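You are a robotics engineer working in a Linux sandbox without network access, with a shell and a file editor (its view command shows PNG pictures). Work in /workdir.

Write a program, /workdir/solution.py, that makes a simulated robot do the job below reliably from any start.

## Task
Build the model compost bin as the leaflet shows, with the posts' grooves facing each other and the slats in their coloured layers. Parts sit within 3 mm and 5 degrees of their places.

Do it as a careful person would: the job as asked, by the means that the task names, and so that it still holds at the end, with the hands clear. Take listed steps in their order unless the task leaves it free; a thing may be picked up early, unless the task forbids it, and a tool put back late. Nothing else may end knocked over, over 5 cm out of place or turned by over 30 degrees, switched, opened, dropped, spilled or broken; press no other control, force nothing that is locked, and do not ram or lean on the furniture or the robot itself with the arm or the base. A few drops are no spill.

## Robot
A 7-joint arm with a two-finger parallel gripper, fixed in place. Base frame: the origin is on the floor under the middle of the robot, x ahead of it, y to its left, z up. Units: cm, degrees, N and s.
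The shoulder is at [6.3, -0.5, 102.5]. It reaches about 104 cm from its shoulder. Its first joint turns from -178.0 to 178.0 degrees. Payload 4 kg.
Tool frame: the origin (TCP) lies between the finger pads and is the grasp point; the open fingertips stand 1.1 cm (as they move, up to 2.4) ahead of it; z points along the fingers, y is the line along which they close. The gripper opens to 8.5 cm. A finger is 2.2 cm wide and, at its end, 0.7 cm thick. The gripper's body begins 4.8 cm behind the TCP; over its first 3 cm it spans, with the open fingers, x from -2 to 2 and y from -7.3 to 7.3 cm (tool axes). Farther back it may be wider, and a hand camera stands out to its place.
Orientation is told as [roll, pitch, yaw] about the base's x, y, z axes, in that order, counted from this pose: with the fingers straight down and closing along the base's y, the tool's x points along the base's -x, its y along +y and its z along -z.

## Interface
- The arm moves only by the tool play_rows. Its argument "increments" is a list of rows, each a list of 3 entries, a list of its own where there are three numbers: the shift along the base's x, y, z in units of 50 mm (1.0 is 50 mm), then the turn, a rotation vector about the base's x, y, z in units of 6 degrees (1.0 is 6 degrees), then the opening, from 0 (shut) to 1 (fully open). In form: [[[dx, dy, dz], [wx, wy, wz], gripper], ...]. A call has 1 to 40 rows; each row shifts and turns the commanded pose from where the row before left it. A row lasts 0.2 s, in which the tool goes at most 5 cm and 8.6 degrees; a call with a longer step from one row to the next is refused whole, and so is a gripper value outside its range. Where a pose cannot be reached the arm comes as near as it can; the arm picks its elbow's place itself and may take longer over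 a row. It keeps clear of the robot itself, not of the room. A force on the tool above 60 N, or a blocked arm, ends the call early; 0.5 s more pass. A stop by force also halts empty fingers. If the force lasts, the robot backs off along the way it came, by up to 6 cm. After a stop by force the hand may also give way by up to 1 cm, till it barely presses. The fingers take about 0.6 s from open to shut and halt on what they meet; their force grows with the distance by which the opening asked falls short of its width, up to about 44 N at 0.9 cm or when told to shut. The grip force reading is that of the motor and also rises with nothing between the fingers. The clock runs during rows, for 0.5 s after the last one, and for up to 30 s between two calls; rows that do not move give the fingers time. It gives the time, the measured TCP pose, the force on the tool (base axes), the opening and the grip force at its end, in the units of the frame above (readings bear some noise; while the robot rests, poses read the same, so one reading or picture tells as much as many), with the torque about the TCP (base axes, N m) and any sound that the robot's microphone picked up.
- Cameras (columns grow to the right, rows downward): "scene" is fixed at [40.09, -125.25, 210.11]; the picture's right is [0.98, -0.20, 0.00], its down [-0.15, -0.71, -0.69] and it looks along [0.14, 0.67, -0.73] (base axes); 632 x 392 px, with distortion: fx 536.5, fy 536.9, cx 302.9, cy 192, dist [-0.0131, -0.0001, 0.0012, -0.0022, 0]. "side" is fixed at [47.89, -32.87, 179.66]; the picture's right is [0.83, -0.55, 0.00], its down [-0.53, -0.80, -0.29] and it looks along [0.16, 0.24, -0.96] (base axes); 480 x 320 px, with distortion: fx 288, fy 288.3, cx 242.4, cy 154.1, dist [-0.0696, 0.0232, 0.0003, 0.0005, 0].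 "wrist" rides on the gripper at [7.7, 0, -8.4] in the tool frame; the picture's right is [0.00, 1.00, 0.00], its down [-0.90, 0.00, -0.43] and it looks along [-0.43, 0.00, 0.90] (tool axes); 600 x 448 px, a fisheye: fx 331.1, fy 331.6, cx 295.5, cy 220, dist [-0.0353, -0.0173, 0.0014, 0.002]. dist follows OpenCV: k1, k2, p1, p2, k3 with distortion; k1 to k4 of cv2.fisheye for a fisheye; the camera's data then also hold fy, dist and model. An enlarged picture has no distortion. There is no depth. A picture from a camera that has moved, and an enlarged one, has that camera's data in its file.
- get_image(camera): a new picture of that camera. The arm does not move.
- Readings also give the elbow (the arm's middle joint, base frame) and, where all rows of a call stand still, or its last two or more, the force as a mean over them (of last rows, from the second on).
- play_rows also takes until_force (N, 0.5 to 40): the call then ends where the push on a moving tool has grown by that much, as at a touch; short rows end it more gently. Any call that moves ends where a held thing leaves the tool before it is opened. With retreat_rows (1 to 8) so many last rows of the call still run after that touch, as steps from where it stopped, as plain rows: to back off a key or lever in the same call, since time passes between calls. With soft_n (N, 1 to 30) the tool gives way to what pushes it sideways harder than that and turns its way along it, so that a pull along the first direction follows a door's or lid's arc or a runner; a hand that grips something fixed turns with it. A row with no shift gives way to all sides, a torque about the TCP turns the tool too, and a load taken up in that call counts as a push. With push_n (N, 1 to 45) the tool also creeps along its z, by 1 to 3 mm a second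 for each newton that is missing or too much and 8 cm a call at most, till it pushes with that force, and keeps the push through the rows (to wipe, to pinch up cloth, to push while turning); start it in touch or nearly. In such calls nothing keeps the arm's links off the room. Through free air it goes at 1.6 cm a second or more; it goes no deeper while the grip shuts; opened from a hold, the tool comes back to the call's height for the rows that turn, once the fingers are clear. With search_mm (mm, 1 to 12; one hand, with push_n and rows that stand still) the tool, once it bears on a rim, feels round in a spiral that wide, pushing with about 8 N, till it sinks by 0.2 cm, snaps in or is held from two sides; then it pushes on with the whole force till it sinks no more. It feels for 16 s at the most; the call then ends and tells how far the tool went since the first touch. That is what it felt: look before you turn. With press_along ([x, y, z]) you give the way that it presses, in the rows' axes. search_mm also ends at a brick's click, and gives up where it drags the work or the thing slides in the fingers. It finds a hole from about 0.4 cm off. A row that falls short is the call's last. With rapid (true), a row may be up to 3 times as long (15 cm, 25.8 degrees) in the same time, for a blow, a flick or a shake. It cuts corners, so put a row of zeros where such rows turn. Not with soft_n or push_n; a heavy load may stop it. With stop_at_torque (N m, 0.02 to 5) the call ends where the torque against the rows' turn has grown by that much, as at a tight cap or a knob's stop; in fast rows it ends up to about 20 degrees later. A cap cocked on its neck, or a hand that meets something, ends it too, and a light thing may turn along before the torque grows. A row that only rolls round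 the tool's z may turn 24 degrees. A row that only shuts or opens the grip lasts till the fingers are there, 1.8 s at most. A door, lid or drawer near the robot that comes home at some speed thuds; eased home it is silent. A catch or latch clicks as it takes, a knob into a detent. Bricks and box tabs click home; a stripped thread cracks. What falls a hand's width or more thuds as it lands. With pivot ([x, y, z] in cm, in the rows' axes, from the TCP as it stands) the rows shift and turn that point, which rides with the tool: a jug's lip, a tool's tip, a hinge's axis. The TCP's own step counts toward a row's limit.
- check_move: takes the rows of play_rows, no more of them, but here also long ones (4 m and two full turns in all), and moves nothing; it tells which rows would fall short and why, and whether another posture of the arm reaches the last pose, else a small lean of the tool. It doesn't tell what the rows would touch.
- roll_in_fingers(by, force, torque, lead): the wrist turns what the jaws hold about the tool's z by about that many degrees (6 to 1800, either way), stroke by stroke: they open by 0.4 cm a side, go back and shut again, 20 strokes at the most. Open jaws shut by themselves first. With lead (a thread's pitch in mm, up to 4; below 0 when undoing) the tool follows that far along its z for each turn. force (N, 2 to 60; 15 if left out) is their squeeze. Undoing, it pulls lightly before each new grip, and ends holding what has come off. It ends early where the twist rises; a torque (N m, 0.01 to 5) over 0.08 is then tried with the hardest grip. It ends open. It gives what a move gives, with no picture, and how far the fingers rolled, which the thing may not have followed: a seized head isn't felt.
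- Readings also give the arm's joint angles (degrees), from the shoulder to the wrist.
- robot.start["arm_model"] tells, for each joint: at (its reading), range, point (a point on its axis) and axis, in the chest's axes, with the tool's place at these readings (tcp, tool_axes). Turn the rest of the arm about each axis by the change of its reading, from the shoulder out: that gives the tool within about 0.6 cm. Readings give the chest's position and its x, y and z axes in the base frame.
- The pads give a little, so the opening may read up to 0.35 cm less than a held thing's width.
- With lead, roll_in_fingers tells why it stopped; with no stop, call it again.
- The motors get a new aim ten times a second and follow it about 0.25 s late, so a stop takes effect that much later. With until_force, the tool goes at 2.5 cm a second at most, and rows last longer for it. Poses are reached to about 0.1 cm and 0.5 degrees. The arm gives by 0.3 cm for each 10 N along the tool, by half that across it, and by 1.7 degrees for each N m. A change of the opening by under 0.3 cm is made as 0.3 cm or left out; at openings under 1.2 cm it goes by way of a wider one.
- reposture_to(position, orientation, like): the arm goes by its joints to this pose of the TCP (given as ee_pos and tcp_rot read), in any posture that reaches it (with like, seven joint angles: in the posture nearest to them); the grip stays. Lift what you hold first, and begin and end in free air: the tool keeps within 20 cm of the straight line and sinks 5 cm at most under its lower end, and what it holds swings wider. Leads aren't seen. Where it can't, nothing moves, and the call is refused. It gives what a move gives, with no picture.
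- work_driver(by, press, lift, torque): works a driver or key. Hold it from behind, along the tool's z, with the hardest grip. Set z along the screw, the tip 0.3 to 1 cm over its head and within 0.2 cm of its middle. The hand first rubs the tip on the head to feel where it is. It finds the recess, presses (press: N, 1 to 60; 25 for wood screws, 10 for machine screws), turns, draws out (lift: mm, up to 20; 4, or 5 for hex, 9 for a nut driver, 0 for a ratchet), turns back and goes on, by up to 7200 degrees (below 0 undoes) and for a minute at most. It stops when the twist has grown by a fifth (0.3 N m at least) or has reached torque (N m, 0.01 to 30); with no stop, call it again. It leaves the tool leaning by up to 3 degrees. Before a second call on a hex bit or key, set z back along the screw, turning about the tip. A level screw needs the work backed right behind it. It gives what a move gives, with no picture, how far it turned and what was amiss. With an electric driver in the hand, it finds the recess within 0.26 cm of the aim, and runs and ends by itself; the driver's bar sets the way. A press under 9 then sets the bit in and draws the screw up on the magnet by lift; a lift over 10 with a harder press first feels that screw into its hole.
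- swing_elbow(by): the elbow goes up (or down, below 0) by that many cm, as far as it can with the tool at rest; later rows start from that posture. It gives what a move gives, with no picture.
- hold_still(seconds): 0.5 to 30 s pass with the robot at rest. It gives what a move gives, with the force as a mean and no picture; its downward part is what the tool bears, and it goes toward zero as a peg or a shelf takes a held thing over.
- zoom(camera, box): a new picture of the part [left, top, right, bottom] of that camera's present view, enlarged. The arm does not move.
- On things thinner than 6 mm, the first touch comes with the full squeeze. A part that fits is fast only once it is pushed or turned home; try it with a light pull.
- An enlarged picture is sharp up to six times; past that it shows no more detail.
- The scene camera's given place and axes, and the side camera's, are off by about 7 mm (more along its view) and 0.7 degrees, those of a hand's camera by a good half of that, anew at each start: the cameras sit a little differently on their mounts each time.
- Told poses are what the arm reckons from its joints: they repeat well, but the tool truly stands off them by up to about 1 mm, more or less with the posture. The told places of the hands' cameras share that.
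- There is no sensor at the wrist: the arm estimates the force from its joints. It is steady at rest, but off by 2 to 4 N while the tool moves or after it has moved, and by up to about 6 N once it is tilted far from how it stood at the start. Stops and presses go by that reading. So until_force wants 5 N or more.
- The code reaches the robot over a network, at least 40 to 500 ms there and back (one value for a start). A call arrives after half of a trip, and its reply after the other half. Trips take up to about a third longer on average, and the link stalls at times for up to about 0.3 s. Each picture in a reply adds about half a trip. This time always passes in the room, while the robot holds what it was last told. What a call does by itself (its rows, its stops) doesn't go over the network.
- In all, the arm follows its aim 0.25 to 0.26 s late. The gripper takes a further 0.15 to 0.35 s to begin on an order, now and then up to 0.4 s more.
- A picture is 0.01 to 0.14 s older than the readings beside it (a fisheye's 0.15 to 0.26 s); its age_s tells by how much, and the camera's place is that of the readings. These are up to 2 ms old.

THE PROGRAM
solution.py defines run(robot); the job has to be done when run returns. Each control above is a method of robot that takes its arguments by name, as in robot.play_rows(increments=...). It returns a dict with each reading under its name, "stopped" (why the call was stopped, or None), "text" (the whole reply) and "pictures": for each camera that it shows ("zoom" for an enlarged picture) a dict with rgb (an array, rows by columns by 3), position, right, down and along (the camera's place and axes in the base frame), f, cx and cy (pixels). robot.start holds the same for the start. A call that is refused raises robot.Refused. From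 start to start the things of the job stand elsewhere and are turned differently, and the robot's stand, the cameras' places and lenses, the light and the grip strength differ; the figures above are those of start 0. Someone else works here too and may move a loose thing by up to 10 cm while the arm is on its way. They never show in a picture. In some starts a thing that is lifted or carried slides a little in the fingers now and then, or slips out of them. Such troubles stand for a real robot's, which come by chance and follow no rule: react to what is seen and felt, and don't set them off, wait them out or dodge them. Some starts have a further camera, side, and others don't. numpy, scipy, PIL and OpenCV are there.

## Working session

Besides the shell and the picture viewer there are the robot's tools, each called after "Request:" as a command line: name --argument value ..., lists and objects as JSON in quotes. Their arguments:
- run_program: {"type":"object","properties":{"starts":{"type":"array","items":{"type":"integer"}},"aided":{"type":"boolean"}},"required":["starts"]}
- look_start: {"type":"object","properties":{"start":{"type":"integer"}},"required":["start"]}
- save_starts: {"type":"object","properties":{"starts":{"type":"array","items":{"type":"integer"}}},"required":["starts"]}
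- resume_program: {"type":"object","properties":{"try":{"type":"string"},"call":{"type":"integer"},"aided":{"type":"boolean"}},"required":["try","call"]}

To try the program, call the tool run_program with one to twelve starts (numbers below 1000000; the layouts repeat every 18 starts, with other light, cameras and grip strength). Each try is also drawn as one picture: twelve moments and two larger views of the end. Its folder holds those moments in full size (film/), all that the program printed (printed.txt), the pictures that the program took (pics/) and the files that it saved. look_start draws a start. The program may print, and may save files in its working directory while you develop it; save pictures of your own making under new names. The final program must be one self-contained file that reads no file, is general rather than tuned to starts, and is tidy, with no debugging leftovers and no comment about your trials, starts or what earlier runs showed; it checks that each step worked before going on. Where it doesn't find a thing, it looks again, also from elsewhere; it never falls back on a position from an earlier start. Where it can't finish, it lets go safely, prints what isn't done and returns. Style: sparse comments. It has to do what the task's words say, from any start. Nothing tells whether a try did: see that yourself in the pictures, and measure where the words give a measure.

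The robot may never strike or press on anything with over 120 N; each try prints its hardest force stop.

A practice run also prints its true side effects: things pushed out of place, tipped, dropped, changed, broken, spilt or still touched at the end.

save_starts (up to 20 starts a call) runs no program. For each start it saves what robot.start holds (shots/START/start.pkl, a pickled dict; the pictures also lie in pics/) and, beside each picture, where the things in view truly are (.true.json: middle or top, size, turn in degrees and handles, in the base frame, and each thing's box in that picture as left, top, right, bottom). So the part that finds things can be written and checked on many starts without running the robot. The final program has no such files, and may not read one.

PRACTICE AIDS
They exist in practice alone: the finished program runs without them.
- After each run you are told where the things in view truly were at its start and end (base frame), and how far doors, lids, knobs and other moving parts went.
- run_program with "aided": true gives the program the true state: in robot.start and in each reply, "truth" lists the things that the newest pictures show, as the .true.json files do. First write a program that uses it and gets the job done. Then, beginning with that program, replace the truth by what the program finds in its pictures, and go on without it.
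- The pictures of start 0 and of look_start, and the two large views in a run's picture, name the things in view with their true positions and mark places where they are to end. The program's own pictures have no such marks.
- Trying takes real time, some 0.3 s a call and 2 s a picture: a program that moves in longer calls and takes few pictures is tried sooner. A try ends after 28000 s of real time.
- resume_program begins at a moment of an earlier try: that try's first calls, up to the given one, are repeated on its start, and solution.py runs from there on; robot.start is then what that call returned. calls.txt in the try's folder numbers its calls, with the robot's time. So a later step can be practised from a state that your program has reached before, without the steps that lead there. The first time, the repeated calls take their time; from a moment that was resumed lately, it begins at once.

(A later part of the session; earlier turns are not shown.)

```bash
cd /workdir && cat src/f_scene.py
```

```text
# ---------------------------------------------------------------- looking at the table

# Spreads of a guessed pose, along and about three axes.
RESTING = np.array([0.6, 0.6, 0.06, 0.3, 0.3, 6.0])
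FITTED = np.array([0.6, 0.6, 0.15, 0.6, 0.6, 6.0])
IN_GROOVES = np.array([0.02, 0.3, 0.3, 0.3, 2.0, 1.0])
FREE = np.array([1.0, 1.0, 1.0, 10.0, 10.0, 10.0])
IN_HAND = np.array([0.5, 0.04, 0.5, 0.5, 5.0, 0.5])
FLAT = ('base', 'rack', 'tray')
TABLE_TOP = block((20, 130), (-100, 100), (60, TABLE))
KIT = {('lid', None): 1, ('tube', None): 1, ('post', None): 4, **{('slat', c): 4 for c in COLOURS}, ('thermometer', None): 1}
RECESSES = {'post': 'socket', 'tube': 'hole', 'slat': 'slot'}
MARKS = {
    'post': np.array(rectangle(1.4, 1.4, POST_H) + rectangle(0.7, 0.7, POST_H)),
    'tube': ring(1.25, TUBE_H, 8)[:, 0],
    'slat': strokes(rectangle(6.6, 0.4, SLAT_H), 1.5)[:, 0],
    'lid': np.r_[ring(2.3, LID_H + COLLAR_H, 12)[:, 0], strokes(rectangle(8.8, 8.8, LID_H), 6)[:, 0]],
    'thermometer': np.r_[ring(DIAL_R, DIAL_H / 2, 8)[:, 0], np.outer([-2, -4, -6, -7], UP)],
    'socket': strokes(rectangle(1.5, 1.5, 0), 1.0)[:, 0],
    'hole': ring(1.4, 0, 12)[:, 0],
    'slot': strokes(rectangle(6.6, 0.5, 0), 1.5)[:, 0],
}


def marks(part):
    """The points of a part that a picture must show to measure it."""
    whole = part.kind in RECESSES and not part.upright or part.kind not in MARKS
    return part.skin[::5] if whole else carry(part.T, MARKS[part.kind])


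def over(part, points, margin=0.0):
    """Whether points lie above a flat part."""
    return (np.abs(carry(inv(part.T), points)[..., :2]) < part.shape.solids[0][1][:2] + margin).all(-1)


def along(axis):
    return rz(bearing(axis)) @ ry(slant(axis))


class Scene:
    """The robot's knowledge of the table, and the means to look at it."""

    def __init__(self, robot):
        self.robot, self.arm = robot, Arm(robot)
        self.mount, self.calibrated = np.zeros(6), False
        self.lens = View(robot.get_image(camera='wrist')['pictures']['wrist'], self.mount)
        keep_shot(robot.last['pictures']['wrist'], self)  #DBG
        self.camera = inv(self.arm.tool) @ self.lens.told
        self.base, self.fixtures, self.loose, self.built, self.homes = None, [], [], {}, []
        self.held = self.grip = self.white = None
        self.lost, self.unsure = {}, True

    def parts(self):
        return [p for p in [self.base, *self.fixtures, *self.loose, *self.built.values()] if p and p is not self.held]

    def flats(self):
        return [p for p in self.parts() if p.kind in FLAT]

    def screens(self, *without):
        return [s for p in self.parts() if p not in without for s in p.solids(0.03 if p.kind in FLAT else 0.08)]

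    def back(self):
        """Where the leaflet may begin, behind the boards."""
        return max([p.skin[:, 0].max() for p in self.fixtures], default=82.0) + 3

    def front(self):
        """How near to the robot the table is sure to come."""
        return max(p.skin[:, 0].min() for p in self.fixtures if p.kind in FLAT) - 4

    def world(self, *without):
        """Everything the hand must avoid."""
        solids = [TABLE_TOP] + placed(pose([self.back(), 0, TABLE], ry(-48)), [block((0, 40), (-45, 40), (-20, 0))])
        return Solids(solids + [s for p in self.parts() if p not in without
                                for s in p.solids(0.25 if p.kind in ('post', 'tube', 'holder') and p.upright else 0.0)])

    def floor(self, point):
        flats = [p for p in self.parts() if (p.kind in FLAT or p.kind == 'lid') and over(p, point)]
        return max([p.T[2, 3] + (LID_H if p.kind == 'lid' else 0) for p in flats], default=TABLE)

    def hazard(self, points):
        """How bad it is if the held part falls here: near the table's edge, off the boards, or into the bin."""
        boards = np.concatenate([p.skin for p in self.flats()])
        outside = np.maximum(boards.min(0) + [11, 5, 0] - points, points - boards.max(0) + 4)[..., :2].max(-1).clip(0)
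        return (outside / 3) ** 2 + 4 * over(self.base, points, -3.5) * bool(self.held and self.held.kind == 'slat')

    def lose(self, part):
        """Takes a part off the map, to be looked for round its last pose."""
        self.loose = [p for p in self.loose if p is not part]
        self.built = {key: p for key, p in self.built.items() if p is not part}
        self.lost[part.name], part.hints = part, [part.T] + part.hints[:2]

    def load(self):
        return carry(self.grip, self.held.shape.skin) if self.held else np.zeros((0, 3))

    def body(self):
        return np.r_[hand_skin(self.arm.width), self.load()]

    def travel(self, goal):
        start, body, world = self.arm.tool, self.body(), self.world()
        way = start, goal, body, world, min(1.5, 0.8 * min(world.gap(carry(T, body)) for T in (start, goal)))
        ceiling = max([p.skin[:, 2].max() + 2.5 for p in self.parts()] + [TABLE + 18])
        path = hop(*way) or self.held and low_route(*way, self.load(), self.hazard) or high_route(*way, ceiling)
        if not path:
            raise Trouble('no clear way for the arm')
        note_path(self, path)  #DBG
        pace = 3.0 if self.held else 4.5
        if len(path) > 3:
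            self.arm.move(*path[:-1], pace=pace)
            self.arm.raise_elbow()
            path = path[-1:]
        self.arm.move(*path, pace=3.0)

    def in_the_way(self, tool, with_load=True):
        load = placed(tool @ self.grip, self.held.shape.solids, 0.08) if self.held and with_load else []
        return placed(tool, hand_solids(self.arm.width), 0.1 if with_load else 0.0) + load

    def lens_at(self, tool):
        self.lens.told = tool @ self.camera
        return self.lens.remount(self.mount)

    def picture(self, points=None, margin=0.8, with_load=True):
        """A picture of the hand camera, enlarged round the points if there are any."""
        if points is None:
            shot = self.robot.get_image(camera='wrist')['pictures']['wrist']
        else:
            lens = self.lens_at(self.arm.tool)
            uv = np.clip(lens.project(points), 0, lens.size)
            half = np.clip(np.ptp(uv, axis=0).max() / 2 + margin * lens.scale(points).max(), 50, lens.size.min() / 2 - 1)
            centre = np.clip((uv.min(0) + uv.max(0)) / 2, half, lens.size - half)
            box = [int(x) for x in np.r_[centre - half, centre + half]]
            shot = self.robot.zoom(camera='wrist', box=box)['pictures']['zoom']
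        keep_shot(shot, self)  #DBG
        return View(shot, self.mount, self.in_the_way(self.arm.tool, with_load), self.white)

    def facing(self, point, axes, distance, side=0.0):
        """The tool pose that has the point in the middle of the free part of the picture."""
        return pose(point - axes @ (self.camera[:3, 3] + [-0.19 * distance, side, 0.98 * distance]), axes)

    def views_of(self, points, stances, margin=0.8):
        """Enlarged pictures from stances given as heading (from the robot's), lean, side step and distance."""
        centre, world, views = points.mean(0), self.world(), []
        for heading, lean, side, distance in stances:
            for change, more in itertools.product((0, 10, -10, 20, -20, 30), (0, -3, 3, -6, 7)):
                turn = bearing(centre - SHOULDER) + heading
                T = self.facing(centre, attitude(turn, lean + change * np.cos(np.radians(heading))), distance + more, side)
                if strain(T) < 2 and world.gap(carry(T, self.body())) > 2.5:
                    self.travel(T)
                    views.append(self.picture(points, margin))
                    break
        if not views:
            raise Trouble('no place to look from')
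        return views

    def vantage(self, tool, landmarks, skip=0):
        """A pose near `tool`, turned like it, from which the landmarks are in plain view."""
        points = np.concatenate([marks(p) for p in landmarks]) + 0.12 * UP
        ahead, body, world = unit(tool[:3, 0] * [1, 1, 0]), self.body(), self.world()
        axes, screens = np.stack([ahead, np.cross(UP, ahead), UP]), self.screens(*landmarks)
        steps = itertools.product((0, -4, 4, -8, -13), (0, 3.5, -3.5, 7, -7, 12, -12, 18, -18), (2.5, 5, 8, 11, 15, 20))
        found = []
        for step in sorted(steps, key=norm):
            if len(found) > skip and norm(step) / 40 > sorted(f[0] for f in found)[skip]:
                break
            T = shifted(tool, np.array(step) @ axes)
            if strain(T) > 3.5:
                continue
            lens = self.lens_at(T)
            hidden = ~lens.covers(lens.project(points), 12) | Solids(screens + self.in_the_way(T)).hide(lens.eye, points)
            cost = norm(step) / 40 + 2.5 * hidden.mean() + (max(0, slant(lens.eye - points.mean(0)) - 20) / 40) ** 2
            if self.held:
                cost += step[2] / 40 + self.hazard(carry(T, self.load().mean(0))) / 20
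            if world.gap(carry(T, body)) > 1.8:
                found.append((cost, T))
        if len(found) <= skip:
            raise Trouble('no place to look from')
        return sorted(found, key=lambda f: f[0])[skip][1]

    def judge(self, part, views, found, others):
        """Edges confirm a part only as far as its colour is there too."""
        T, share = found
        if part.material not in ALIKE or part in self.built.values():
            return T, share
        colour = colour_share(views, part.material, part.shape, T, others)
        log('        colour %s %.2f edges %.2f' % (part.name, colour, share))  #DBG
        return T, share * min(1.0, 0.1 + colour / 0.7)

    def refit(self, part, views, span=0.6, turns=(0,), sigma=RESTING, twins=yaws(1)):
        """Best pose of a part near its believed one, and how well the pictures confirm it."""
        others = self.screens(part, *(self.flats() if part.kind in RECESSES.values() else ()))
        frame = pose(marks(part).mean(0), rz(bearing(part.T[:3, 0])))
        if part.kind in FLAT or part.kind in RECESSES.values():
            sigma = sigma * [1, 1, 0, 0, 0, 1]
        guesses = [frame @ turned(rz(a)) @ inv(frame) @ part.T @ S for a in turns for S in twins]
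        step = max(0.05, span / 12)
        guesses = [part.T] + scan(views, part.shape, guesses, span, step, others, min(4, len(guesses)))
        fits = [fit(views, part.shape, T, sigma, others, 2.5 * step, pose(marks(Part(part.kind, T)).mean(0), frame[:3, :3]))
                for T in guesses]
        T, share = max((self.judge(part, views, f, others) for f in fits), key=lambda f: f[1])
        show('refit ' + part.name, views, part.shape, part.T, T, others, share)  #DBG
        return T, share

    def measure(self, part, fitted=False):
        """Updates a part from an enlarged picture; returns how far it was off, or None if it is not there."""
        views = [self.picture(marks(part), 1.2)]
        built = part in self.built.values()
        twins = yaws(4 if part.kind == 'post' and part.upright and not built else 1)
        sigma = RESTING if not (fitted or built) else IN_GROOVES if part.kind == 'slat' else FITTED
        T, share = self.refit(part, views, 0.6, (0,), sigma, twins)
        if share < 0.7:
            wider = self.refit(part, views, 1.5, range(-12, 13, 3), sigma, twins)
            T, share = wider if wider[1] > share + 0.15 else (T, share)
        if share < 0.5:
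            return None
        shift, turn = difference(part.T, T)
        part.T = T
        return norm(shift) + norm(turn) / 10

    def inspect(self, tool, landmarks, fitted=False):
        """Measures the landmarks from near a tool pose, if need be from a second place."""
        for skip in (0, 6):
            self.travel(self.vantage(tool, landmarks, skip))
            changes = [self.measure(p, fitted) for p in landmarks]
            if None not in changes:
                return max(changes)
        part = landmarks[changes.index(None)]
        self.unsure |= part not in self.loose
        if part.kind in TWINS:
            self.lose(part)
        raise Trouble('the %s is not where it was' % part.name)

    def measure_grip(self):
        """Finds how the held part sits between the fingers."""
        part, tool = self.held, self.arm.tool
        T, lens = tool @ self.grip, self.lens_at(tool)
        lens.hand = self.in_the_way(tool, False)
        points = carry(T, lens.visible(part.shape, T, ()).mean(1))
        views = [self.picture(points, 0.5, False)]
        pads = tool @ pose([0, 0, fingertip(self.arm.width) - 1.0])
        sigma = IN_HAND * ([1, 1, 1, 6, 1, 6] if self.arm.width > 2.7 or part.kind == 'thermometer' else 1)
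        best = fit_held(views, part.shape, T, sigma, pads)
        keep_grip(part, T, sigma, pads, best[0], self)  #DBG
        show('grip ' + part.name, views, part.shape, T, best[0], (), best[1], pads)  #DBG
        if best[1] < 0.45:
            raise Trouble('cannot see how the %s is held' % part.name)
        self.grip = inv(tool) @ best[0]


# ---------------------------------------------------------------- finding the parts

ALL_ROUND = [(0, 45, 0, 24), (0, 20, 13, 23), (0, -8, 0, 24), (0, 20, -13, 23)]
WIDE_ROUND = [(0, 12, 0, 36), (0, 26, 12, 34), (0, 26, -12, 34), (0, -4, 0, 34)]
BOARD_TOP = TABLE + BOARD_H


class Finder(Scene):
    def __init__(self, robot):
        super().__init__(robot)
        self.asides = itertools.cycle((0.0, 5.0, -5.0))

    def missing(self, kind, colour=None):
        return KIT[kind, colour] - sum((p.kind, p.colour) == (kind, colour) for p in self.parts())

    def refresh(self):
        """Looks for lost parts where they were last, and failing that over the whole table."""
        if self.lost or self.unsure:
            self.arm.set_opening(FULL_OPENING)
        for part in list(self.lost.values()):
            self.unsure = self.unsure or not self.examine(part, part.middle)
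        for _ in range(2):
            if self.unsure:
                self.survey(next(self.asides))
                self.unsure = any(self.missing(*k) > 0 for k in KIT)
        self.lost, self.unsure = {}, False

    def survey(self, aside):
        views = self.overview(aside)
        (self.check_base if self.calibrated else self.find_base)(views)
        spots = [p.T for p in self.fixtures if p.kind in FLAT]
        if len(spots) < 2:
            wood = sum(plan_view(views, t, [BOARD_TOP]) for t in ('wood', 'lid', 'post') + COLOURS).clip(0, 1)
            found = peaks(wood, (15, 15.2), range(-45, 45, 3), 2, 0.4)
            spots = sorted((raised(T, self.base.T[2, 3] - BASE_H + BOARD_H) for T, _ in found), key=lambda T: -T[1, 3])
        for T in spots:
            views += self.views_of(carry(T, rectangle(17, 17, 0)), [
                (0, 12, 0, 42), (0, 26, 9 + aside, 40), (0, 26, -9 + aside, 40), (0, -4, 0, 40)], 1.0)
        self.fixtures = [p for p in self.fixtures if p.kind not in FLAT] + [
            p for kind, T in zip(('rack', 'tray'), spots) for p in self.confirm(kind, [(T, 1)], 0, views, 1, None, range(-4, 5), 2.0, 0.25)]
        if len(self.flats()) < 3:
            raise Trouble('the rack and the tray are not both in view')
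        self.find_standing(views)
        for kind, colour in KIT:
            for _ in range(self.missing(kind, colour)):
                part = Part(kind, np.eye(4), colour)
                if not self.search(self.lost.get(part.name, part), views):
                    break
        show_all(self, views)  #DBG

    def overview(self, aside):
        views = []
        for x, y, heading in ((62, 20, 8), (64, -10, -4), (60, -38, -14)):
            axes = attitude(heading, 10)
            T = lifted(pose([x - aside, y + aside, TABLE + 50] - axes @ self.camera[:3, 3], axes), 0)
            if not self.base and not views:
                self.arm.move(raised(self.arm.tool, max(0, TABLE + 34 - self.arm.tool[2, 3])))
                self.arm.reposture(T)
            self.travel(T)
            views.append(self.picture())
        self.white = table_white(views)
        for v in views:
            v.white = self.white
        return views

    def base_by_colour(self, views):
        spots = peaks(plan_view(views, 'base', [TABLE + BASE_H]), (10, 10), range(0, 90, 3), 1, 0.15)
        if not spots:
            raise Trouble('the base is not in view')
        return raised(spots[0][0], TABLE + BASE_H)

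    def find_base(self, views):
        """Finds the base, and on it how the hand's camera truly sits."""
        self.base = Part('base', self.base_by_colour(views))
        close = self.views_of(carry(self.base.T, rectangle(10, 10, 0)), [
            (0, 24, 0, 33), (0, 8, 9, 32), (75, 15, 0, 32), (135, -3, 0, 31), (0, 8, -9, 32), (-75, 15, 0, 32),
            (-135, -3, 0, 31)], 1.5)
        result = calibrate(close, self.base.T, self.mount)
        log('calibration', len(close), result and (result[0], result[1][:3, 3], bearing(result[1][:3, 0]), result[2]))  #DBG
        if result is None or result[2] > 0.04:
            raise Trouble('the base did not show well enough to calibrate the camera')
        self.mount, self.base.T, self.calibrated = result[0], result[1], True
        for v in views:
            v.remount(self.mount)

    def check_base(self, views):
        """Follows the base, with what is built on it, if it has been moved."""
        before = self.base.T
        for again in (False, True):
            if again:
                self.move_base(nearest(self.base_by_colour(views) @ yaws(4), before))
            close = self.views_of(carry(self.base.T, rectangle(10, 10, 0)), [(0, 24, 0, 36), (0, 8, 10, 35), (0, 8, -10, 35)], 3.0)
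            views += close
            for span, turns in ((0.6, (0,)), (3.0, range(-8, 9, 2))):
                T, share = self.refit(self.base, close, span, turns)
                if share > 0.55:
                    return self.move_base(T)
        self.move_base(before)
        raise Trouble('the base is not in view')

    def move_base(self, T):
        for part in self.built.values():
            part.T = T @ inv(self.base.T) @ part.T
        self.base.T = T

    def confirm(self, kind, spots, height, views, count, colour=None, turns=(0,), span=0.9, least=0.5):
        """The best-fitting parts of a kind at the spots found by colour."""
        found = []
        for T, score in spots:
            part = Part(kind, raised(T, height), colour)
            near = [v for v in views if v.covers(v.project(part.middle))]
            if near and (kind in FLAT or all(norm(part.middle - p.middle) > 1.5 for p in self.parts())):
                part.T, share = self.refit(part, sorted(near, key=lambda v: -v.scale(part.middle))[:4], span, turns)
                log('      colour %.2f' % score, T[:2, 3])  #DBG
                if share > least:
                    found.append((share + score / 2, part))
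        best = []
        for _, part in sorted(found, key=lambda f: -f[0]):
            if len(best) < count and all(norm(part.middle - p.middle) > 2.0 for p in best):
                best.append(part)
        return best

    def find_standing(self, views):
        """Finds the parts that stand on the boards, and remembers the recesses that hold them."""
        boards, foot = [p for p in self.fixtures if p.kind in FLAT], BOARD_TOP - SLOT_DEPTH
        zone = np.any([over(p, GROUND, 1.0) for p in boards], 0)

        def wanted(kind, colour=None):
            return self.missing(kind, colour) * (Part(kind, None, colour).name not in self.lost)

        def standing(material, heights, half, turns, count):
            return peaks(plan_view(views, material, BOARD_TOP + np.array(heights)) * zone, half, turns, count + 1, 0.15)

        if self.missing('lid'):
            for T, score in peaks(plan_view(views, 'lid', [BOARD_TOP + LID_FOOT + LID_H]), (8.7, 8.7), range(0, 90, 3), 1, 0.4):
                self.loose += self.confirm('lid', [(T, score)], self.floor(T[:3, 3]) + LID_FOOT, views, 1, None, range(-3, 4))
        if wanted('tube'):
            self.loose += self.confirm('tube', standing('tube', (2, 5, 8, 11), (0.9, 0.9), [0], 1), foot, views, 1)
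        if wanted('post'):
            spots = standing('post', (2, 5, 8), (1.1, 1.1), [0], 5)
            self.loose += self.confirm('post', spots, foot, views, wanted('post'), None, range(0, 360, 6))
            spots = [s for s in spots if all(norm((s[0][:3, 3] - p.middle)[:2]) > 3 for p in self.loose)]
            self.fixtures += self.confirm('holder', spots, BOARD_TOP, views, 3 - len(self.fixtures))
        for colour in COLOURS:
            if wanted('slat', colour):
                spots = standing(colour, [2.2], (6.35, 0.4), range(0, 180, 3), 4)
                self.loose += self.confirm('slat', spots, foot, views, wanted('slat', colour), colour, range(-2, 3), least=0.4)
        for part, board in itertools.product(self.loose, boards):
            if (part.kind in RECESSES and part.upright and over(board, part.middle) and part.T[2, 3] < foot + SLOT_DEPTH / 2
                    and all(norm(p.T[:2, 3] - part.T[:2, 3]) > 2 for p in self.recesses())):
                self.homes.append((RECESSES[part.kind], board.kind, inv(board.T) @ raised(part.T, SLOT_DEPTH)))

    def recesses(self):
        return [Part(kind, board.T @ T) for kind, on, T in self.homes for board in self.fixtures if board.kind == on]

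    def spots(self, part, plan, count, contrast):
        """The places that stand out in a map, with those first where the part is likely to be."""
        if part.name in self.lost:
            likely = norm((GROUND - part.middle)[..., :2], axis=-1) < 15
        else:
            likely = np.any([over(p, GROUND, 4.0) for p in self.fixtures if p.kind == ('rack' if part.colour else 'tray')], 0)
        zone = np.any([over(p, GROUND, 25.0 if part.name in self.lost else 5.0) for p in self.flats()], 0)
        found = peaks(plan * zone * (GROUND[..., 0] < self.back()) * np.where(likely, 1.0, 0.3), (1.6, 1.6), [0], count, 0.01, contrast)
        log('spots', part.name, [(T[:2, 3], round(s, 3)) for T, s in found])  #DBG
        return [T[:3, 3] for T, _ in found]

    def search(self, part, views):
        """Examines the places where the pictures show something unknown in the part's colour."""
        if part.kind == 'thermometer':
            return self.search_thermometer(part, views, 5)
        known = [s for p in self.parts() if p.material in ALIKE[part.material] for s in p.solids(0.2)]
        plan = sum(plan_view(views, part.material, [TABLE + h], known) for h in (0.8, 2.2, 3.6))
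        places = self.spots(part, plan, 4, 0.3) + [part.middle] * (part.name in self.lost)
        return any(self.examine(part, place) for place in places)

    def search_thermometer(self, part, views, count):
        """Steel has no colour of its own: it shows by edges that no known thing accounts for."""
        plates = [p for p in self.parts() if p.kind in FLAT + ('lid',)]
        outlines = np.concatenate([carry(raised(p.T, -depth), p.shape.lines) for p in plates + self.recesses()
                                   for depth in np.arange(0, {'base': BASE_H, 'lid': 0}.get(p.kind, BOARD_H) + 0.3, 0.45)])
        known = [s for p in self.parts() if p not in plates for s in p.solids(0.3)]
        cues = {v: strange_edges(v, outlines) for v in views if v.fisheye is None}
        plan = np.max([plan_view(cues, cues.get, [TABLE + h], known) for h in (1.2, 2.6, 4.0)], 0)
        if ('lid',) in self.built:
            lid = self.built['lid',]
            plan = np.where(over(lid, GROUND), plan_view(cues, cues.get, [lid.T[2, 3] + 2.4]), plan)
        return any(self.locate_thermometer(part, place) for place in self.spots(part, plan, count, 0.3))

    def keep(self, part, T, share):
        """Puts a part on the map if the pictures confirm it and it rests on something."""
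        solid = skin(part.shape.solids[:1 if part.kind == 'thermometer' else None], 0.4)
        gap = Solids(self.screens() + [TABLE_TOP]).gap(carry(T, solid))
        log('   keep', part.name, '%.2f gap %.2f' % (share, gap), carry(T, part.shape.middle), T[:3, 0], T[:3, 2], true_place(self, part, T))  #DBG
        if share < 0.5 or not (-1.7 if part.kind != 'thermometer' else -0.5) < gap < 0.4:
            return False
        part.T = T
        self.loose.append(part)
        self.lost.pop(part.name, None)
        return True

    def examine(self, part, place):
        """Looks from four sides for a part that lies any way up near a place."""
        if part.kind == 'thermometer':
            around = np.array([*place[:2], self.floor(place)]) + ring(14, 0, 8)[:, 0]
            return (self.locate_thermometer(part, part.T[:3, 3])
                    or self.search_thermometer(part, self.views_of(around, WIDE_ROUND, 0), 2))
        things = [p for p in self.parts() if p.kind not in FLAT + ('lid',)]
        alike, screens = ([s for p in things if (p.material in ALIKE[part.material]) == same for s in p.solids(0.15)]
                          for same in (True, False))
        for reach in (11.0, 9.0):
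            centre = np.array([*place[:2], self.floor(place) + max(1.5, part.shape.middle[2])])
            views = self.views_of(centre + ring(reach, 0, 8)[:, 0], ALL_ROUND, 0)
            votes = [evidence(v, part.material, alike, screens) for v in views]
            found = lump(views, votes, centre, self.world())
            note_lump(self, part, views, votes, centre, found)  #DBG
            if found is None:
                return False
            place, axes = found
            if norm((place - centre)[:2]) < 4:
                break
        return self.keep(part, *self.pose_of(part, views, votes, place, axes[0 if part.kind == 'lid' else 2]))

    def pose_of(self, part, views, votes, middle, axis):
        """Pose of a part from its rough middle and axis. Its top is up, or else away from where its foot came down."""
        shape, others = part.shape, self.screens()
        upwards = axis[2] if abs(axis[2]) > 0.5 else axis @ (middle - [*part.T[:2, 3], middle[2]] + part.T[:3, 2])
        frame = pose(middle, along(axis if upwards > 0 else -axis))
        period, posture = {'slat': (180, ry(-90)), 'tube': (1, rz(0))}.get(part.kind, (90, rz(0)))
        guesses = [frame @ turned(rz(a) @ posture) @ pose(-shape.middle) for a in range(0, period, 30)]
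        covers = sorted((cover_best(views, votes, shape, T, self.floor(middle)) for T in guesses), key=lambda c: -c[1])
        twins = POST_TURNS if part.kind == 'post' else yaws(1)
        guesses = [T @ S for T, score in covers[:3] if score >= covers[0][1] - 0.3 * abs(covers[0][1]) for S in twins]
        T, share = max((self.judge(part, views, fit(views, shape, T, FREE, others, 0.4), others) for T in guesses + part.hints),
                       key=lambda f: f[1])
        if part.kind == 'slat' and abs(T[2, 1]) > 0.97:
            middle = carry(T, shape.middle)
            flat = shifted(resting(shape, rz(bearing(T[:3, 0])) @ rx(90)), [*middle[:2], self.floor(middle)])
            flat, flat_share = self.judge(part, views, fit(views, shape, flat, RESTING, others), others)
            T, share = (flat, flat_share) if flat_share > share - 0.15 else (T, share)
        show('examine ' + part.name, views, shape, covers[0][0], T, others, share, always=True)  #DBG
        return T @ FLIP[part.kind] if part.kind == 'slat' and T[2, 2] < 0 else T, share

    def locate_thermometer(self, part, place):
        """Finds the thermometer, lying or standing on its dial, from the place of its head."""
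        head, world, others = np.array([*place[:2], self.floor(place) + DIAL_R]), self.world(), self.screens()
        views = self.views_of(head + ring(7.0, 0, 8)[:, 0], [(0, 22, 0, 25), (65, 0, 0, 25), (-65, 0, 0, 25)], 0)
        guesses = [raised(p.T, HOLDER_H) for p in self.fixtures if p.kind == 'holder' and norm(p.T[:2, 3] - head[:2]) < 4]
        for floor in {self.floor(head + d) for d in ring(1.5, 0, 8)[:, 0]}:
            guesses.append(pose([*head[:2], floor + DIAL_H], rx(180)))
            for heading, tilt in itertools.product(range(0, 360, 8), (14.5, 7, 0, -7, -13, 22)):
                T = pose([*head[:2], floor + DIAL_R + 0.1], rz(heading) @ ry(90 - tilt)) @ pose(-DIAL_H / 2 * UP)
                if -0.6 < world.gap(carry(T, np.outer([-3, -4, -5, -6, -7], UP))) < (0.9 if tilt else 9):
                    guesses.append(T)
        guesses = scan(views, part.shape, guesses, 2.6, 0.2, others, 6) + part.hints
        T, share = max((fit(views, part.shape, T, FREE, others, 0.4) for T in guesses), key=lambda f: f[1])
        show('thermometer', views, part.shape, guesses[0], T, others, share)  #DBG
        return norm(T[:2, 3] - head[:2]) < 5 and self.keep(part, pose(T[:3, 3], along(T[:3, 2])), share)
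```

```bash
cd /workdir && cat src/g_job.py
```

```text
# ---------------------------------------------------------------- choosing the next move

STAGES = [[('post', k) for k in range(4)], [('tube',)], *[[('slat', k, layer) for k in range(4)] for layer in range(3)],
          [('lid',)], [('thermometer',)]]
LIFT = {'post': 2.5, 'tube': 2.5, 'slat': 3.8, 'lid': 2.5, 'thermometer': 2.5}
LYING = {'post': ry(90), 'tube': ry(90), 'slat': rx(90), 'lid': rz(0), 'thermometer': ry(90 - REST_TILT)}
REGRASP, HARD, DEAD_END, ANY_COST = 8.0, 24.0, 45.0, 80.0
Drag = namedtuple('Drag', 'at shift')


class Site:
    """Where a part goes: the landmarks that fix the place, how deep the part sinks in, and the cost from there on."""

    def __init__(self, goal, depth=0.0, landmarks=(), key=None, settled=None):
        self.goal, self.depth, self.landmarks, self.key, self.settled, self.cost = goal, depth, landmarks, key, settled or goal, 0.0

    def goals(self, kind):
        return self.goal() @ (yaws(4) if kind == 'post' and not self.key else TWINS[kind])


def upright_at(point, heading):
    return pose(point, rz(heading))


def recess(kind, T, depth, key=None, posture=np.eye(4)):
    mouth = Part(kind, T)
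    return Site(lambda: upright_at(mouth.T[:3, 3] - depth * UP, bearing(mouth.T[:3, 0])) @ posture, depth, [mouth], key)


def reach_of(part):
    return norm((part.middle - SHOULDER)[:2])


def handled(part):
    """The pose to take a part in: a far slat is tipped towards the robot within the play of its slot."""
    away = carry(inv(part.T), SHOULDER)[1]
    if part.kind != 'slat' or not part.upright or abs(away) < 69:
        return part.T
    return part.T @ pose(0.55 * UP, rx(-4 * np.sign(away))) @ pose(-0.55 * UP)


def label(key):
    return '%s slat' % COLOURS[key[2]] if key[0] == 'slat' else key[0]


class Planner(Finder):
    def __init__(self, robot):
        super().__init__(robot)
        self.failed_grasps, self.rescues = [], 3

    def site(self, key):
        kind, base = key[0], self.base.T
        level = base[2, 3]
        if kind == 'post':
            a, b = CORNERS[key[1]]
            return recess('socket', base @ pose([PITCH * a, PITCH * b, 0], rz(90 * key[1])), SOCKET_DEPTH, key)
        if kind == 'tube':
            return recess('hole', base, SOCKET_DEPTH, key)
        if kind == 'slat':
            posts = [self.built['post', k % 4] for k in (key[1], key[1] + 1)]

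            def in_grooves():
                a, b = carry(posts[0].T, [0.8, 0, POST_H]), carry(posts[1].T, [0, 0.8, POST_H])
                return upright_at([*(a + b)[:2] / 2, level + SLAT_H * key[2]], bearing(b - a))

            return Site(in_grooves, POST_H - SOCKET_DEPTH - SLAT_H * key[2], posts, key)
        tube = self.built['tube',]
        height, depth = (POST_H, TUBE_H - POST_H) if kind == 'lid' else (TUBE_H, STEM_L)
        return Site(lambda: upright_at([*carry(tube.T, TUBE_H * UP)[:2], level - SOCKET_DEPTH + height], bearing(base[:3, 0])),
                    depth, [tube], key)

    def to_do(self):
        return [key for keys in STAGES for key in keys if key not in self.built]

    def open_sites(self):
        keys = next((keys for keys in STAGES if any(k not in self.built for k in keys)), [])
        return [self.site(k) for k in keys if k not in self.built]

    def adopt(self):
        """Counts the loose parts that sit in their places as built."""
        for site, part in itertools.product(self.open_sites(), self.loose):
            if part.name == label(site.key) and part in self.loose and site.key not in self.built:
                goal = site.goal()
                off = Solids(placed(goal, part.shape.solids)).distances(part.skin).min(0).max()
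                if off < 0.4 and (part.kind != 'post' or norm(difference(goal, part.T)[1]) < 5):
                    log('  adopted', site.key, '%.2f' % off, np.r_[difference(nearest(site.goals(part.kind), part.T), part.T)])  #DBG
                    self.loose.remove(part)
                    self.built[site.key] = part
                    return self.adopt()

    def things(self, part):
        return [s for p in self.parts() if p is not part and p.kind not in FLAT for s in p.solids()]

    def room_for(self, part, axes):
        """The part's pose with these axes on the roomiest free place, if there is any."""
        holes = [s for r in self.recesses() for s in r.solids(0.6)] if part.kind == 'thermometer' else []
        things, T, found = Solids(self.things(part) + holes), resting(part.shape, axes), []
        for flat in self.flats()[part.kind not in ('post', 'tube'):]:
            for step in itertools.product(np.linspace(-0.8, 0.8, 9), np.linspace(-0.8, 0.8, 9), [0]):
                place = carry(flat.T, step * flat.shape.solids[0][1])
                points = carry(shifted(T, place), part.shape.skin)
                room = things.gap(points, 8.0) if over(flat, points, -0.2).all() else 0
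                if room > 1.0:
                    found.append((self.hazard(place) + strain(pose(place + 5 * UP, attitude(0))) - room / 2, place))
        return shifted(T, min(found, key=lambda f: f[0])[1]) if found else None

    def empty_recesses(self, part):
        things = Solids(self.things(part))
        return [r for r in self.recesses() if r.kind == RECESSES[part.kind] and things.gap(r.skin + UP) > 0.8]

    def rests(self, part):
        """Sites to put a part down and take it anew, each list a step further from the bin."""
        if part.kind in RECESSES:
            empty = sorted(self.empty_recesses(part), key=lambda r: abs(reach_of(r) - 52))
            yield [recess(r.kind, r.T, SLOT_DEPTH) for r in empty[:4]]
            if part.kind == 'slat':
                yield [recess(r.kind, r.T, SLOT_DEPTH, None, resting(part.shape, ry(-90))) for r in empty]
        sites = []
        for heading in range(0, {'slat': 180, 'lid': 90}.get(part.kind, 360), 30):
            T = self.room_for(part, rz(heading) @ LYING[part.kind])
            if T is not None:
                sites.append(Site(lambda T=T: T))
                if part.kind == 'thermometer' and part.T[2, 2] < -0.5:
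                    tip_up = T @ pose(-DIAL_R * T[2, :3] * [1, 1, 0]) @ turned(ry(REST_TILT + 10)) @ pose(DIAL_R * T[2, :3] * [1, 1, 0])
                    tip_up = raised(tip_up, carry(T, part.shape.skin)[:, 2].min() - carry(tip_up, part.shape.skin)[:, 2].min())
                    sites.append(Site(lambda T=tip_up: T, settled=lambda T=T: T))
        yield sites

    def clearance(self, part, T):
        """How far a part must rise from T to come free."""
        world, points = self.world(part), carry(T, part.shape.skin)
        return next((h for h in np.arange(LIFT[part.kind], 12, 0.5) if world.gap(points + h * UP) > 0.1), LIFT[part.kind])

    def transfer(self, part, T, sites, bound):
        """Cost, grasp, goal and site of the cheapest move of a part from T, or as it is held."""
        options = [(goal, site) for site in sites if site.cost < bound for goal in site.goals(part.kind)]
        if not options:
            return None
        world, grasps = self.world(part), GRASPS[part.kind]
        if T is None:
            grasps, lift, around = Grasp(inv(self.grip)[None], [self.arm.width], np.zeros(1)), 0, None
        else:
            lift, around = self.clearance(part, T), world.plus(placed(T, part.shape.solids))
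            for failed in self.failed_grasps:
                unlike = norm((T @ grasps.G - failed) * [3, 3, 3, 0.5], axis=(1, 2))
                grasps = grasps._replace(cost=grasps.cost + 6 * np.exp(-unlike ** 2))
        best = best_transfer(T, lift, grasps, [goal for goal, _ in options], [site.cost for _, site in options],
                             sites[0].depth, around, world, bound)
        return best and (*best[:2], *options[best[2]])

    def journey(self, part, T, sites, direct=True):
        """The first move of the cheapest way to one of the sites, with as many rests as it takes."""
        levels = [sites]
        best = self.transfer(part, T, sites, ANY_COST) if direct else None
        rests = self.rests(part)
        while not best or best[0] > REGRASP * len(levels):
            level = next(rests, None)
            if level is None:
                break
            for rest in level:
                onward = DEAD_END
                for later in levels:
                    onward = (self.transfer(part, rest.settled(), later, onward) or [onward])[0]
                rest.cost = REGRASP + onward
            levels.append(level)
            best = self.transfer(part, T, level, best[0] if best else ANY_COST) or best
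        return best

    def make_room(self, stuck):
        """A move that takes a neighbouring slat away from a part that the hand cannot get at."""
        def distance(thing):
            return Solids(thing.solids()).gap(stuck.skin, 30.0)

        slats = [p for p in self.loose if p.kind == 'slat' and p.upright and p is not stuck and distance(p) < 9]
        for slat in sorted(slats, key=distance):
            sites = []
            for r in self.empty_recesses(slat):
                if distance(r) > distance(slat) + 3:
                    sites.append(recess(r.kind, r.T, SLOT_DEPTH))
                    sites[-1].cost = 40 / distance(r)
            move = self.transfer(slat, handled(slat), sites, ANY_COST)
            if move:
                return slat, move
        return None

    def free_shifts(self, part):
        """The shifts that a low part can make on its floor, the most promising first."""
        world, points, found = self.world(part), part.skin + 0.3 * UP, []
        things, least = Solids(self.things(part)), min(0.1, world.gap(points) - 0.05)
        if least < -0.3 or np.ptp(points[:, 2]) > 4:
            return []
        for way in unit(ring(1, 0, 18)[:, 0]):
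            for length in range(1, 15):
                shift = length * way
                if (world.gap(points + shift) < least or self.floor(part.middle + shift + way) != self.floor(part.middle)
                        or way[0] < 0 and (points + shift)[:, 0].min() < self.front()):
                    break
                if length % 2 == 0:
                    room = things.gap(points + shift, 7.0) + things.gap(part.middle[None] + shift, 9.0)
                    found.append((length / 3 - room + self.hazard(part.middle + shift) / 5, shift))
        return [shift for _, shift in sorted(found, key=lambda f: f[0])]

    def drag_for(self, part, sites):
        """How the shut fingertips can draw a part to where the hand gets at it."""
        world, length = self.world(part), np.ptp(part.shape.skin, axis=0).argmax()
        spots = part.middle + np.outer([0, -2, 2, -4, 4] if part.kind == 'slat' else [0], part.T[:3, length]) + 5 * UP
        if part.kind == 'thermometer':
            spots = carry(part.T, [[0, 0, DIAL_H / 2]]) + 5 * UP
        spots = spots - np.outer(Solids(part.solids()).hit(spots, -UP), UP)
        leans, tries = range(-40, 41, 10), 12
        poses = np.array([raised(backed(pose(spot, attitude(heading, lean)), fingertip(0)), 1.1 * abs(np.sin(np.radians(lean))))
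                          for spot in spots for heading in range(0, 360, 15) for lean in leans])
        costs = effort(poses, BACK_OFF) + norm(poses[:, :2, 3] - part.middle[:2], axis=1) / 4
        poses = [poses[k] for k in np.argsort(costs) if costs[k] < ANY_COST
                 and cramped(world, [backed(poses[k], d) for d in (0, 2.5, BACK_OFF)], 0) < 2]
        for shift in self.free_shifts(part):
            at = next((T for T in poses if strain(shifted(T, shift)) < 4 and cramped(
                world, line(T, shifted(T, shift), shifted(T, shift + 4 * UP)), 0) < 2), None)
            if at is not None:
                if self.journey(part, shifted(part.T, 0.85 * shift), sites):
                    return Drag(at, shift)
                tries -= 1
            if not tries:
                break
        return None

    def rescue(self):
        """A move that gets the thermometer out of a corner that the finished bin would close."""
        part = next((p for p in self.loose if p.kind == 'thermometer'), None)
        if not part or not self.rescues or any(key[0] == 'slat' for key in self.built):
            return None
        loose, built, rests = self.loose, self.built, next(self.rests(part))
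        self.loose, self.built = [part], dict(built)
        for key in self.to_do()[:-1]:
            self.built[key] = Part(key[0], self.site(key).goal())
        easy = (self.journey(part, part.T, self.open_sites()) or [HARD])[0] < HARD
        for rest in [] if easy else rests:
            rest.cost = (self.transfer(part, rest.settled(), self.open_sites(), HARD) or [HARD])[0]
        self.loose, self.built = loose, built
        move = None if easy else self.transfer(part, part.T, rests, ANY_COST)
        self.rescues -= bool(move)
        return move and (part, move)

    def plan(self):
        """The part to move next and its move; fallen parts go first, then the hardest to reach."""
        sites = self.open_sites()
        parts = sorted((p for p in self.loose if p.name == label(sites[0].key)), key=lambda p: (p.upright, -reach_of(p)))
        if not parts:
            self.unsure = True
            raise Trouble('no %s is in view' % label(sites[0].key))
        for part in parts:
            move = self.journey(part, handled(part), sites) or self.drag_for(part, sites)
            if move:
                return part, move
        plan = self.make_room(parts[0])
        if not plan:
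            self.lose(parts[0])
            raise Trouble('the hand cannot get at the %s' % parts[0].name)
        return plan


# ---------------------------------------------------------------- picking and placing

# The points of each part that enter first, and how far they may be off.
LEADING = {'post': (rectangle(1.2, 1.2, 0), 0.08), 'tube': ([[0, 0, 0]], 0.08), 'lid': ([[0, 0, 0]], 0.12),
           'slat': (rectangle(6.35, 0.3, 0), 0.18), 'thermometer': ([[0, 0, -STEM_L]], 0.25)}
PROBES = [(0, 0), (0, 0), (1, 0), (-1, 0), (0, 0.7), (0, -0.7), (2, 0), (-2, 0)]
MAX_SETBACKS, MAX_IDLE_STEPS = 5, 24


class Job(Planner):
    def pick(self, part, grasp):
        """Returns False, with the hand empty, if the part has to be planned for again."""
        arm = self.arm
        arm.set_opening(grasp.width + PLAY)
        if self.inspect(handled(part) @ grasp.G, [part]) > 1.0:
            return False
        seen_from, at = arm.tool, handled(part) @ grasp.G
        self.travel(backed(at, BACK_OFF))
        if norm(difference(seen_from, arm.tool)[0]) > 4:
            known, change = part.T, self.measure(part)
            if change is None or change > 0.6:
                self.lose(part)
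                return False
            part.T = known

        def give_up(reason):
            arm.set_opening(grasp.width + PLAY)
            self.held = None
            self.failed_grasps.append(at)
            self.lose(part)
            arm.move(backed(arm.aim, BACK_OFF), pace=1.5)
            raise Trouble(reason % part.name)

        to_the_floor = 0.22 if grasp.width in (SLAT_H, 2 * STEM_R) else 0.0
        if not arm.follow([raised(at, -to_the_floor)], 0.5, until_force=12):
            give_up('the hand met something on the way to the %s')
        arm.set_opening(0)
        log('  closed', arm.width, arm.reply['finger_force'], arm.force, np.r_[difference(at, arm.tool)])  #DBG
        if not max(0.1, grasp.width - 0.45) < arm.width < grasp.width + 0.25:
            give_up('the fingers missed the %s')
        self.held, self.grip, arm.loaded = part, pose(carry(inv(arm.tool), at[:3, 3]) * [1, 0, 1]) @ inv(grasp.G), True
        way_out = self.clearance(part, part.T) * (handled(part)[:3, 2] if part.upright else UP)
        if not arm.follow([shifted(arm.aim, way_out)], 0.5, until_force=25):
            give_up('the %s did not come up with the hand')
        return True

    def drag(self, part, at, shift):
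        arm = self.arm
        arm.set_opening(0)
        self.travel(backed(at, BACK_OFF))
        self.lose(part)
        arm.follow([at, raised(at, -0.25)], 0.5, until_force=6)
        log('  touch', np.r_[difference(at, arm.tool)], arm.force)  #DBG
        if norm(difference(at, arm.tool)[0]) < 0.6:
            arm.follow([shifted(arm.aim, shift)], 0.5, push_n=7, press_along=[0, 0, -1])
            log('  dragged', shift, np.r_[difference(at, arm.tool)], arm.force)  #DBG
            arm.aim, part.T = arm.tool, shifted(part.T, shift)
        arm.move(raised(arm.aim, 4.0), pace=1.5)

    def lower(self, goal, depth):
        """Feels the held part in through the mouth and down; returns how high over its seat it stopped."""
        arm, middle = self.arm, self.held.shape.middle
        sag = arm.tool[2, 3] - arm.aim[2, 3]

        def height(tool):
            return (carry(tool @ self.grip, middle) - carry(goal, middle))[2]

        for level in [*np.arange(depth - 0.45, 0.5, -1.6), -0.25]:
            free = arm.follow([raised(arm.aim, level - height(arm.aim) - sag)], 0.3, until_force=14)
            log('    h %.2f' % level, np.r_[difference(arm.aim, arm.tool)], arm.force, arm.reply['wrist_torque'])  #DBG
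            if not free or height(arm.tool) - level > 0.22:
                break
        return height(arm.tool)

    def insert(self, site, goal):
        arm, part = self.arm, self.held
        points, play = LEADING[part.kind]
        if slant(goal[:3, 2]) > 5:
            points = part.shape.skin[carry(resting(part.shape, goal[:3, :3]), part.shape.skin)[:, 2] < 0.05]
        for probe in PROBES:
            if site.landmarks:
                self.inspect(raised(goal, site.depth) @ inv(self.grip), site.landmarks)
            else:
                self.travel(raised(goal, 3) @ inv(self.grip))
            self.measure_grip()
            goal = nearest(site.goals(part.kind), goal)
            above = raised(goal, site.depth + 0.8) @ inv(self.grip)
            above = shifted(above, rz(bearing(above[:3, 1]) - 90) @ [*probe, 0] * play)
            self.travel(above)
            if site.landmarks:
                arm.settle(above, carry(self.grip, points), 0.3 * play)
            short = self.lower(goal, site.depth)
            log('  lowered to %.2f' % short, probe)  #DBG
            if short < np.clip(0.4 * site.depth, 0.5, 0.9):
                return goal
            arm.follow([raised(arm.aim, above[2, 3] + 1.0 - arm.aim[2, 3])], 0.6)
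        raise Trouble('the %s does not go in' % part.name)

    def release(self, T, rise):
        arm = self.arm
        arm.follow([raised(arm.aim, max(0.0, arm.tool[2, 3] - arm.aim[2, 3] - 0.05))])
        self.held.T, self.held = T, None
        arm.set_opening(arm.width + 1.0)
        arm.move(raised(arm.aim, rise), pace=1.5)

    def place(self, goal, site):
        """Puts the held part in a site, and looks at how it sits."""
        part = self.held
        part.hints = [part.T, goal]
        goal = self.insert(site, goal)
        tool = self.arm.tool
        self.release(site.settled() @ inv(site.goal()) @ goal, max(4.0, site.depth + 1.5) if part.kind == 'slat' else 4.0)
        if site.key:
            self.inspect(tool, [part], fitted=True)
            self.adopt()
        if part in self.loose:
            self.lose(part)

    def let_go(self):
        """Lowers the held part till it touches, and opens the hand."""
        arm, part = self.arm, self.held
        low = carry(arm.aim, self.load())[:, 2].min()
        arm.follow([raised(arm.aim, TABLE - 0.3 - low)], 0.5, until_force=8)
        self.release(arm.tool @ self.grip, 4.0)
        self.lose(part)

    def put_down(self, anywhere):
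        part = self.held
        move = None if anywhere else self.journey(part, None, self.open_sites(), False)
        note_move(self, part, move)  #DBG
        if move:
            return self.place(*move[2:])
        T = self.room_for(part, (self.arm.tool @ self.grip)[:3, :3])
        if T is not None:
            self.travel(raised(T, 3) @ inv(self.grip))
        self.let_go()

    def withdraw(self):
        """Raises the hand clear, and finds out whether it still holds its part."""
        arm, part = self.arm, self.held
        arm.loaded = False
        arm.follow([arm.aim] * 3)
        if part and arm.width < 0.1:
            part.hints, part.T, self.held = [part.T] + part.hints[-1:], arm.tool @ self.grip, None
            self.lose(part)
        if self.held:
            arm.loaded = True
            arm.follow([raised(arm.aim, self.clearance(part, arm.tool @ self.grip))], 0.6, until_force=25)
        else:
            above = lifted(arm.aim, arm.aim[2, 3] + TABLE + 20 - carry(arm.aim, self.body())[:, 2].min())
            arm.follow([raised(arm.aim, 2.0)] + ([] if above is None else [above]), 2.0, until_force=25)

    def step(self):
        self.refresh()
        self.adopt()
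        save_state(self)  #DBG
        if self.open_sites():
            part, move = self.rescue() or self.plan()
            note_move(self, part, move)  #DBG
            if isinstance(move, Drag):
                self.drag(part, *move)
            elif self.pick(part, move[1]):
                self.place(*move[2:])

    def build(self):
        """Works through the leaflet; returns why it gave up, if it did."""
        setbacks, idle, least, reason = 0, 0, len(self.to_do()), 'no headway'
        restore(self)  #DBG
        while self.to_do() and setbacks <= MAX_SETBACKS and idle <= MAX_IDLE_STEPS:
            try:
                if setbacks:
                    self.withdraw()
                if self.held:
                    self.put_down(setbacks > 2)
                else:
                    self.step()
                setbacks = 0
            except (Trouble, self.robot.Refused) as trouble:
                log('TROUBLE', trouble, 't', self.arm.reply['time_s'], 'call', DBG['calls'], self.arm.tool[:3, 3])  #DBG
                print('trouble:', trouble)  #DBG
                setbacks, reason = setbacks + 1, trouble
            idle, least = (0, len(self.to_do())) if len(self.to_do()) < least else (idle + 1, least)
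        return reason

    def finish(self):
        for action in (self.withdraw, lambda: self.held and self.let_go(), self.withdraw):
            with contextlib.suppress(Trouble, self.robot.Refused):
                action()


def run(robot):
    robot = start_log(robot)  #DBG
    job = Job(robot)
    try:  #DBG
        reason = job.build()
        job.finish()
    finally:  #DBG
        end_log(job)  #DBG
    if job.to_do():
        print('Not done (%s): %s' % (reason, ', '.join(map(label, job.to_do()))))
```

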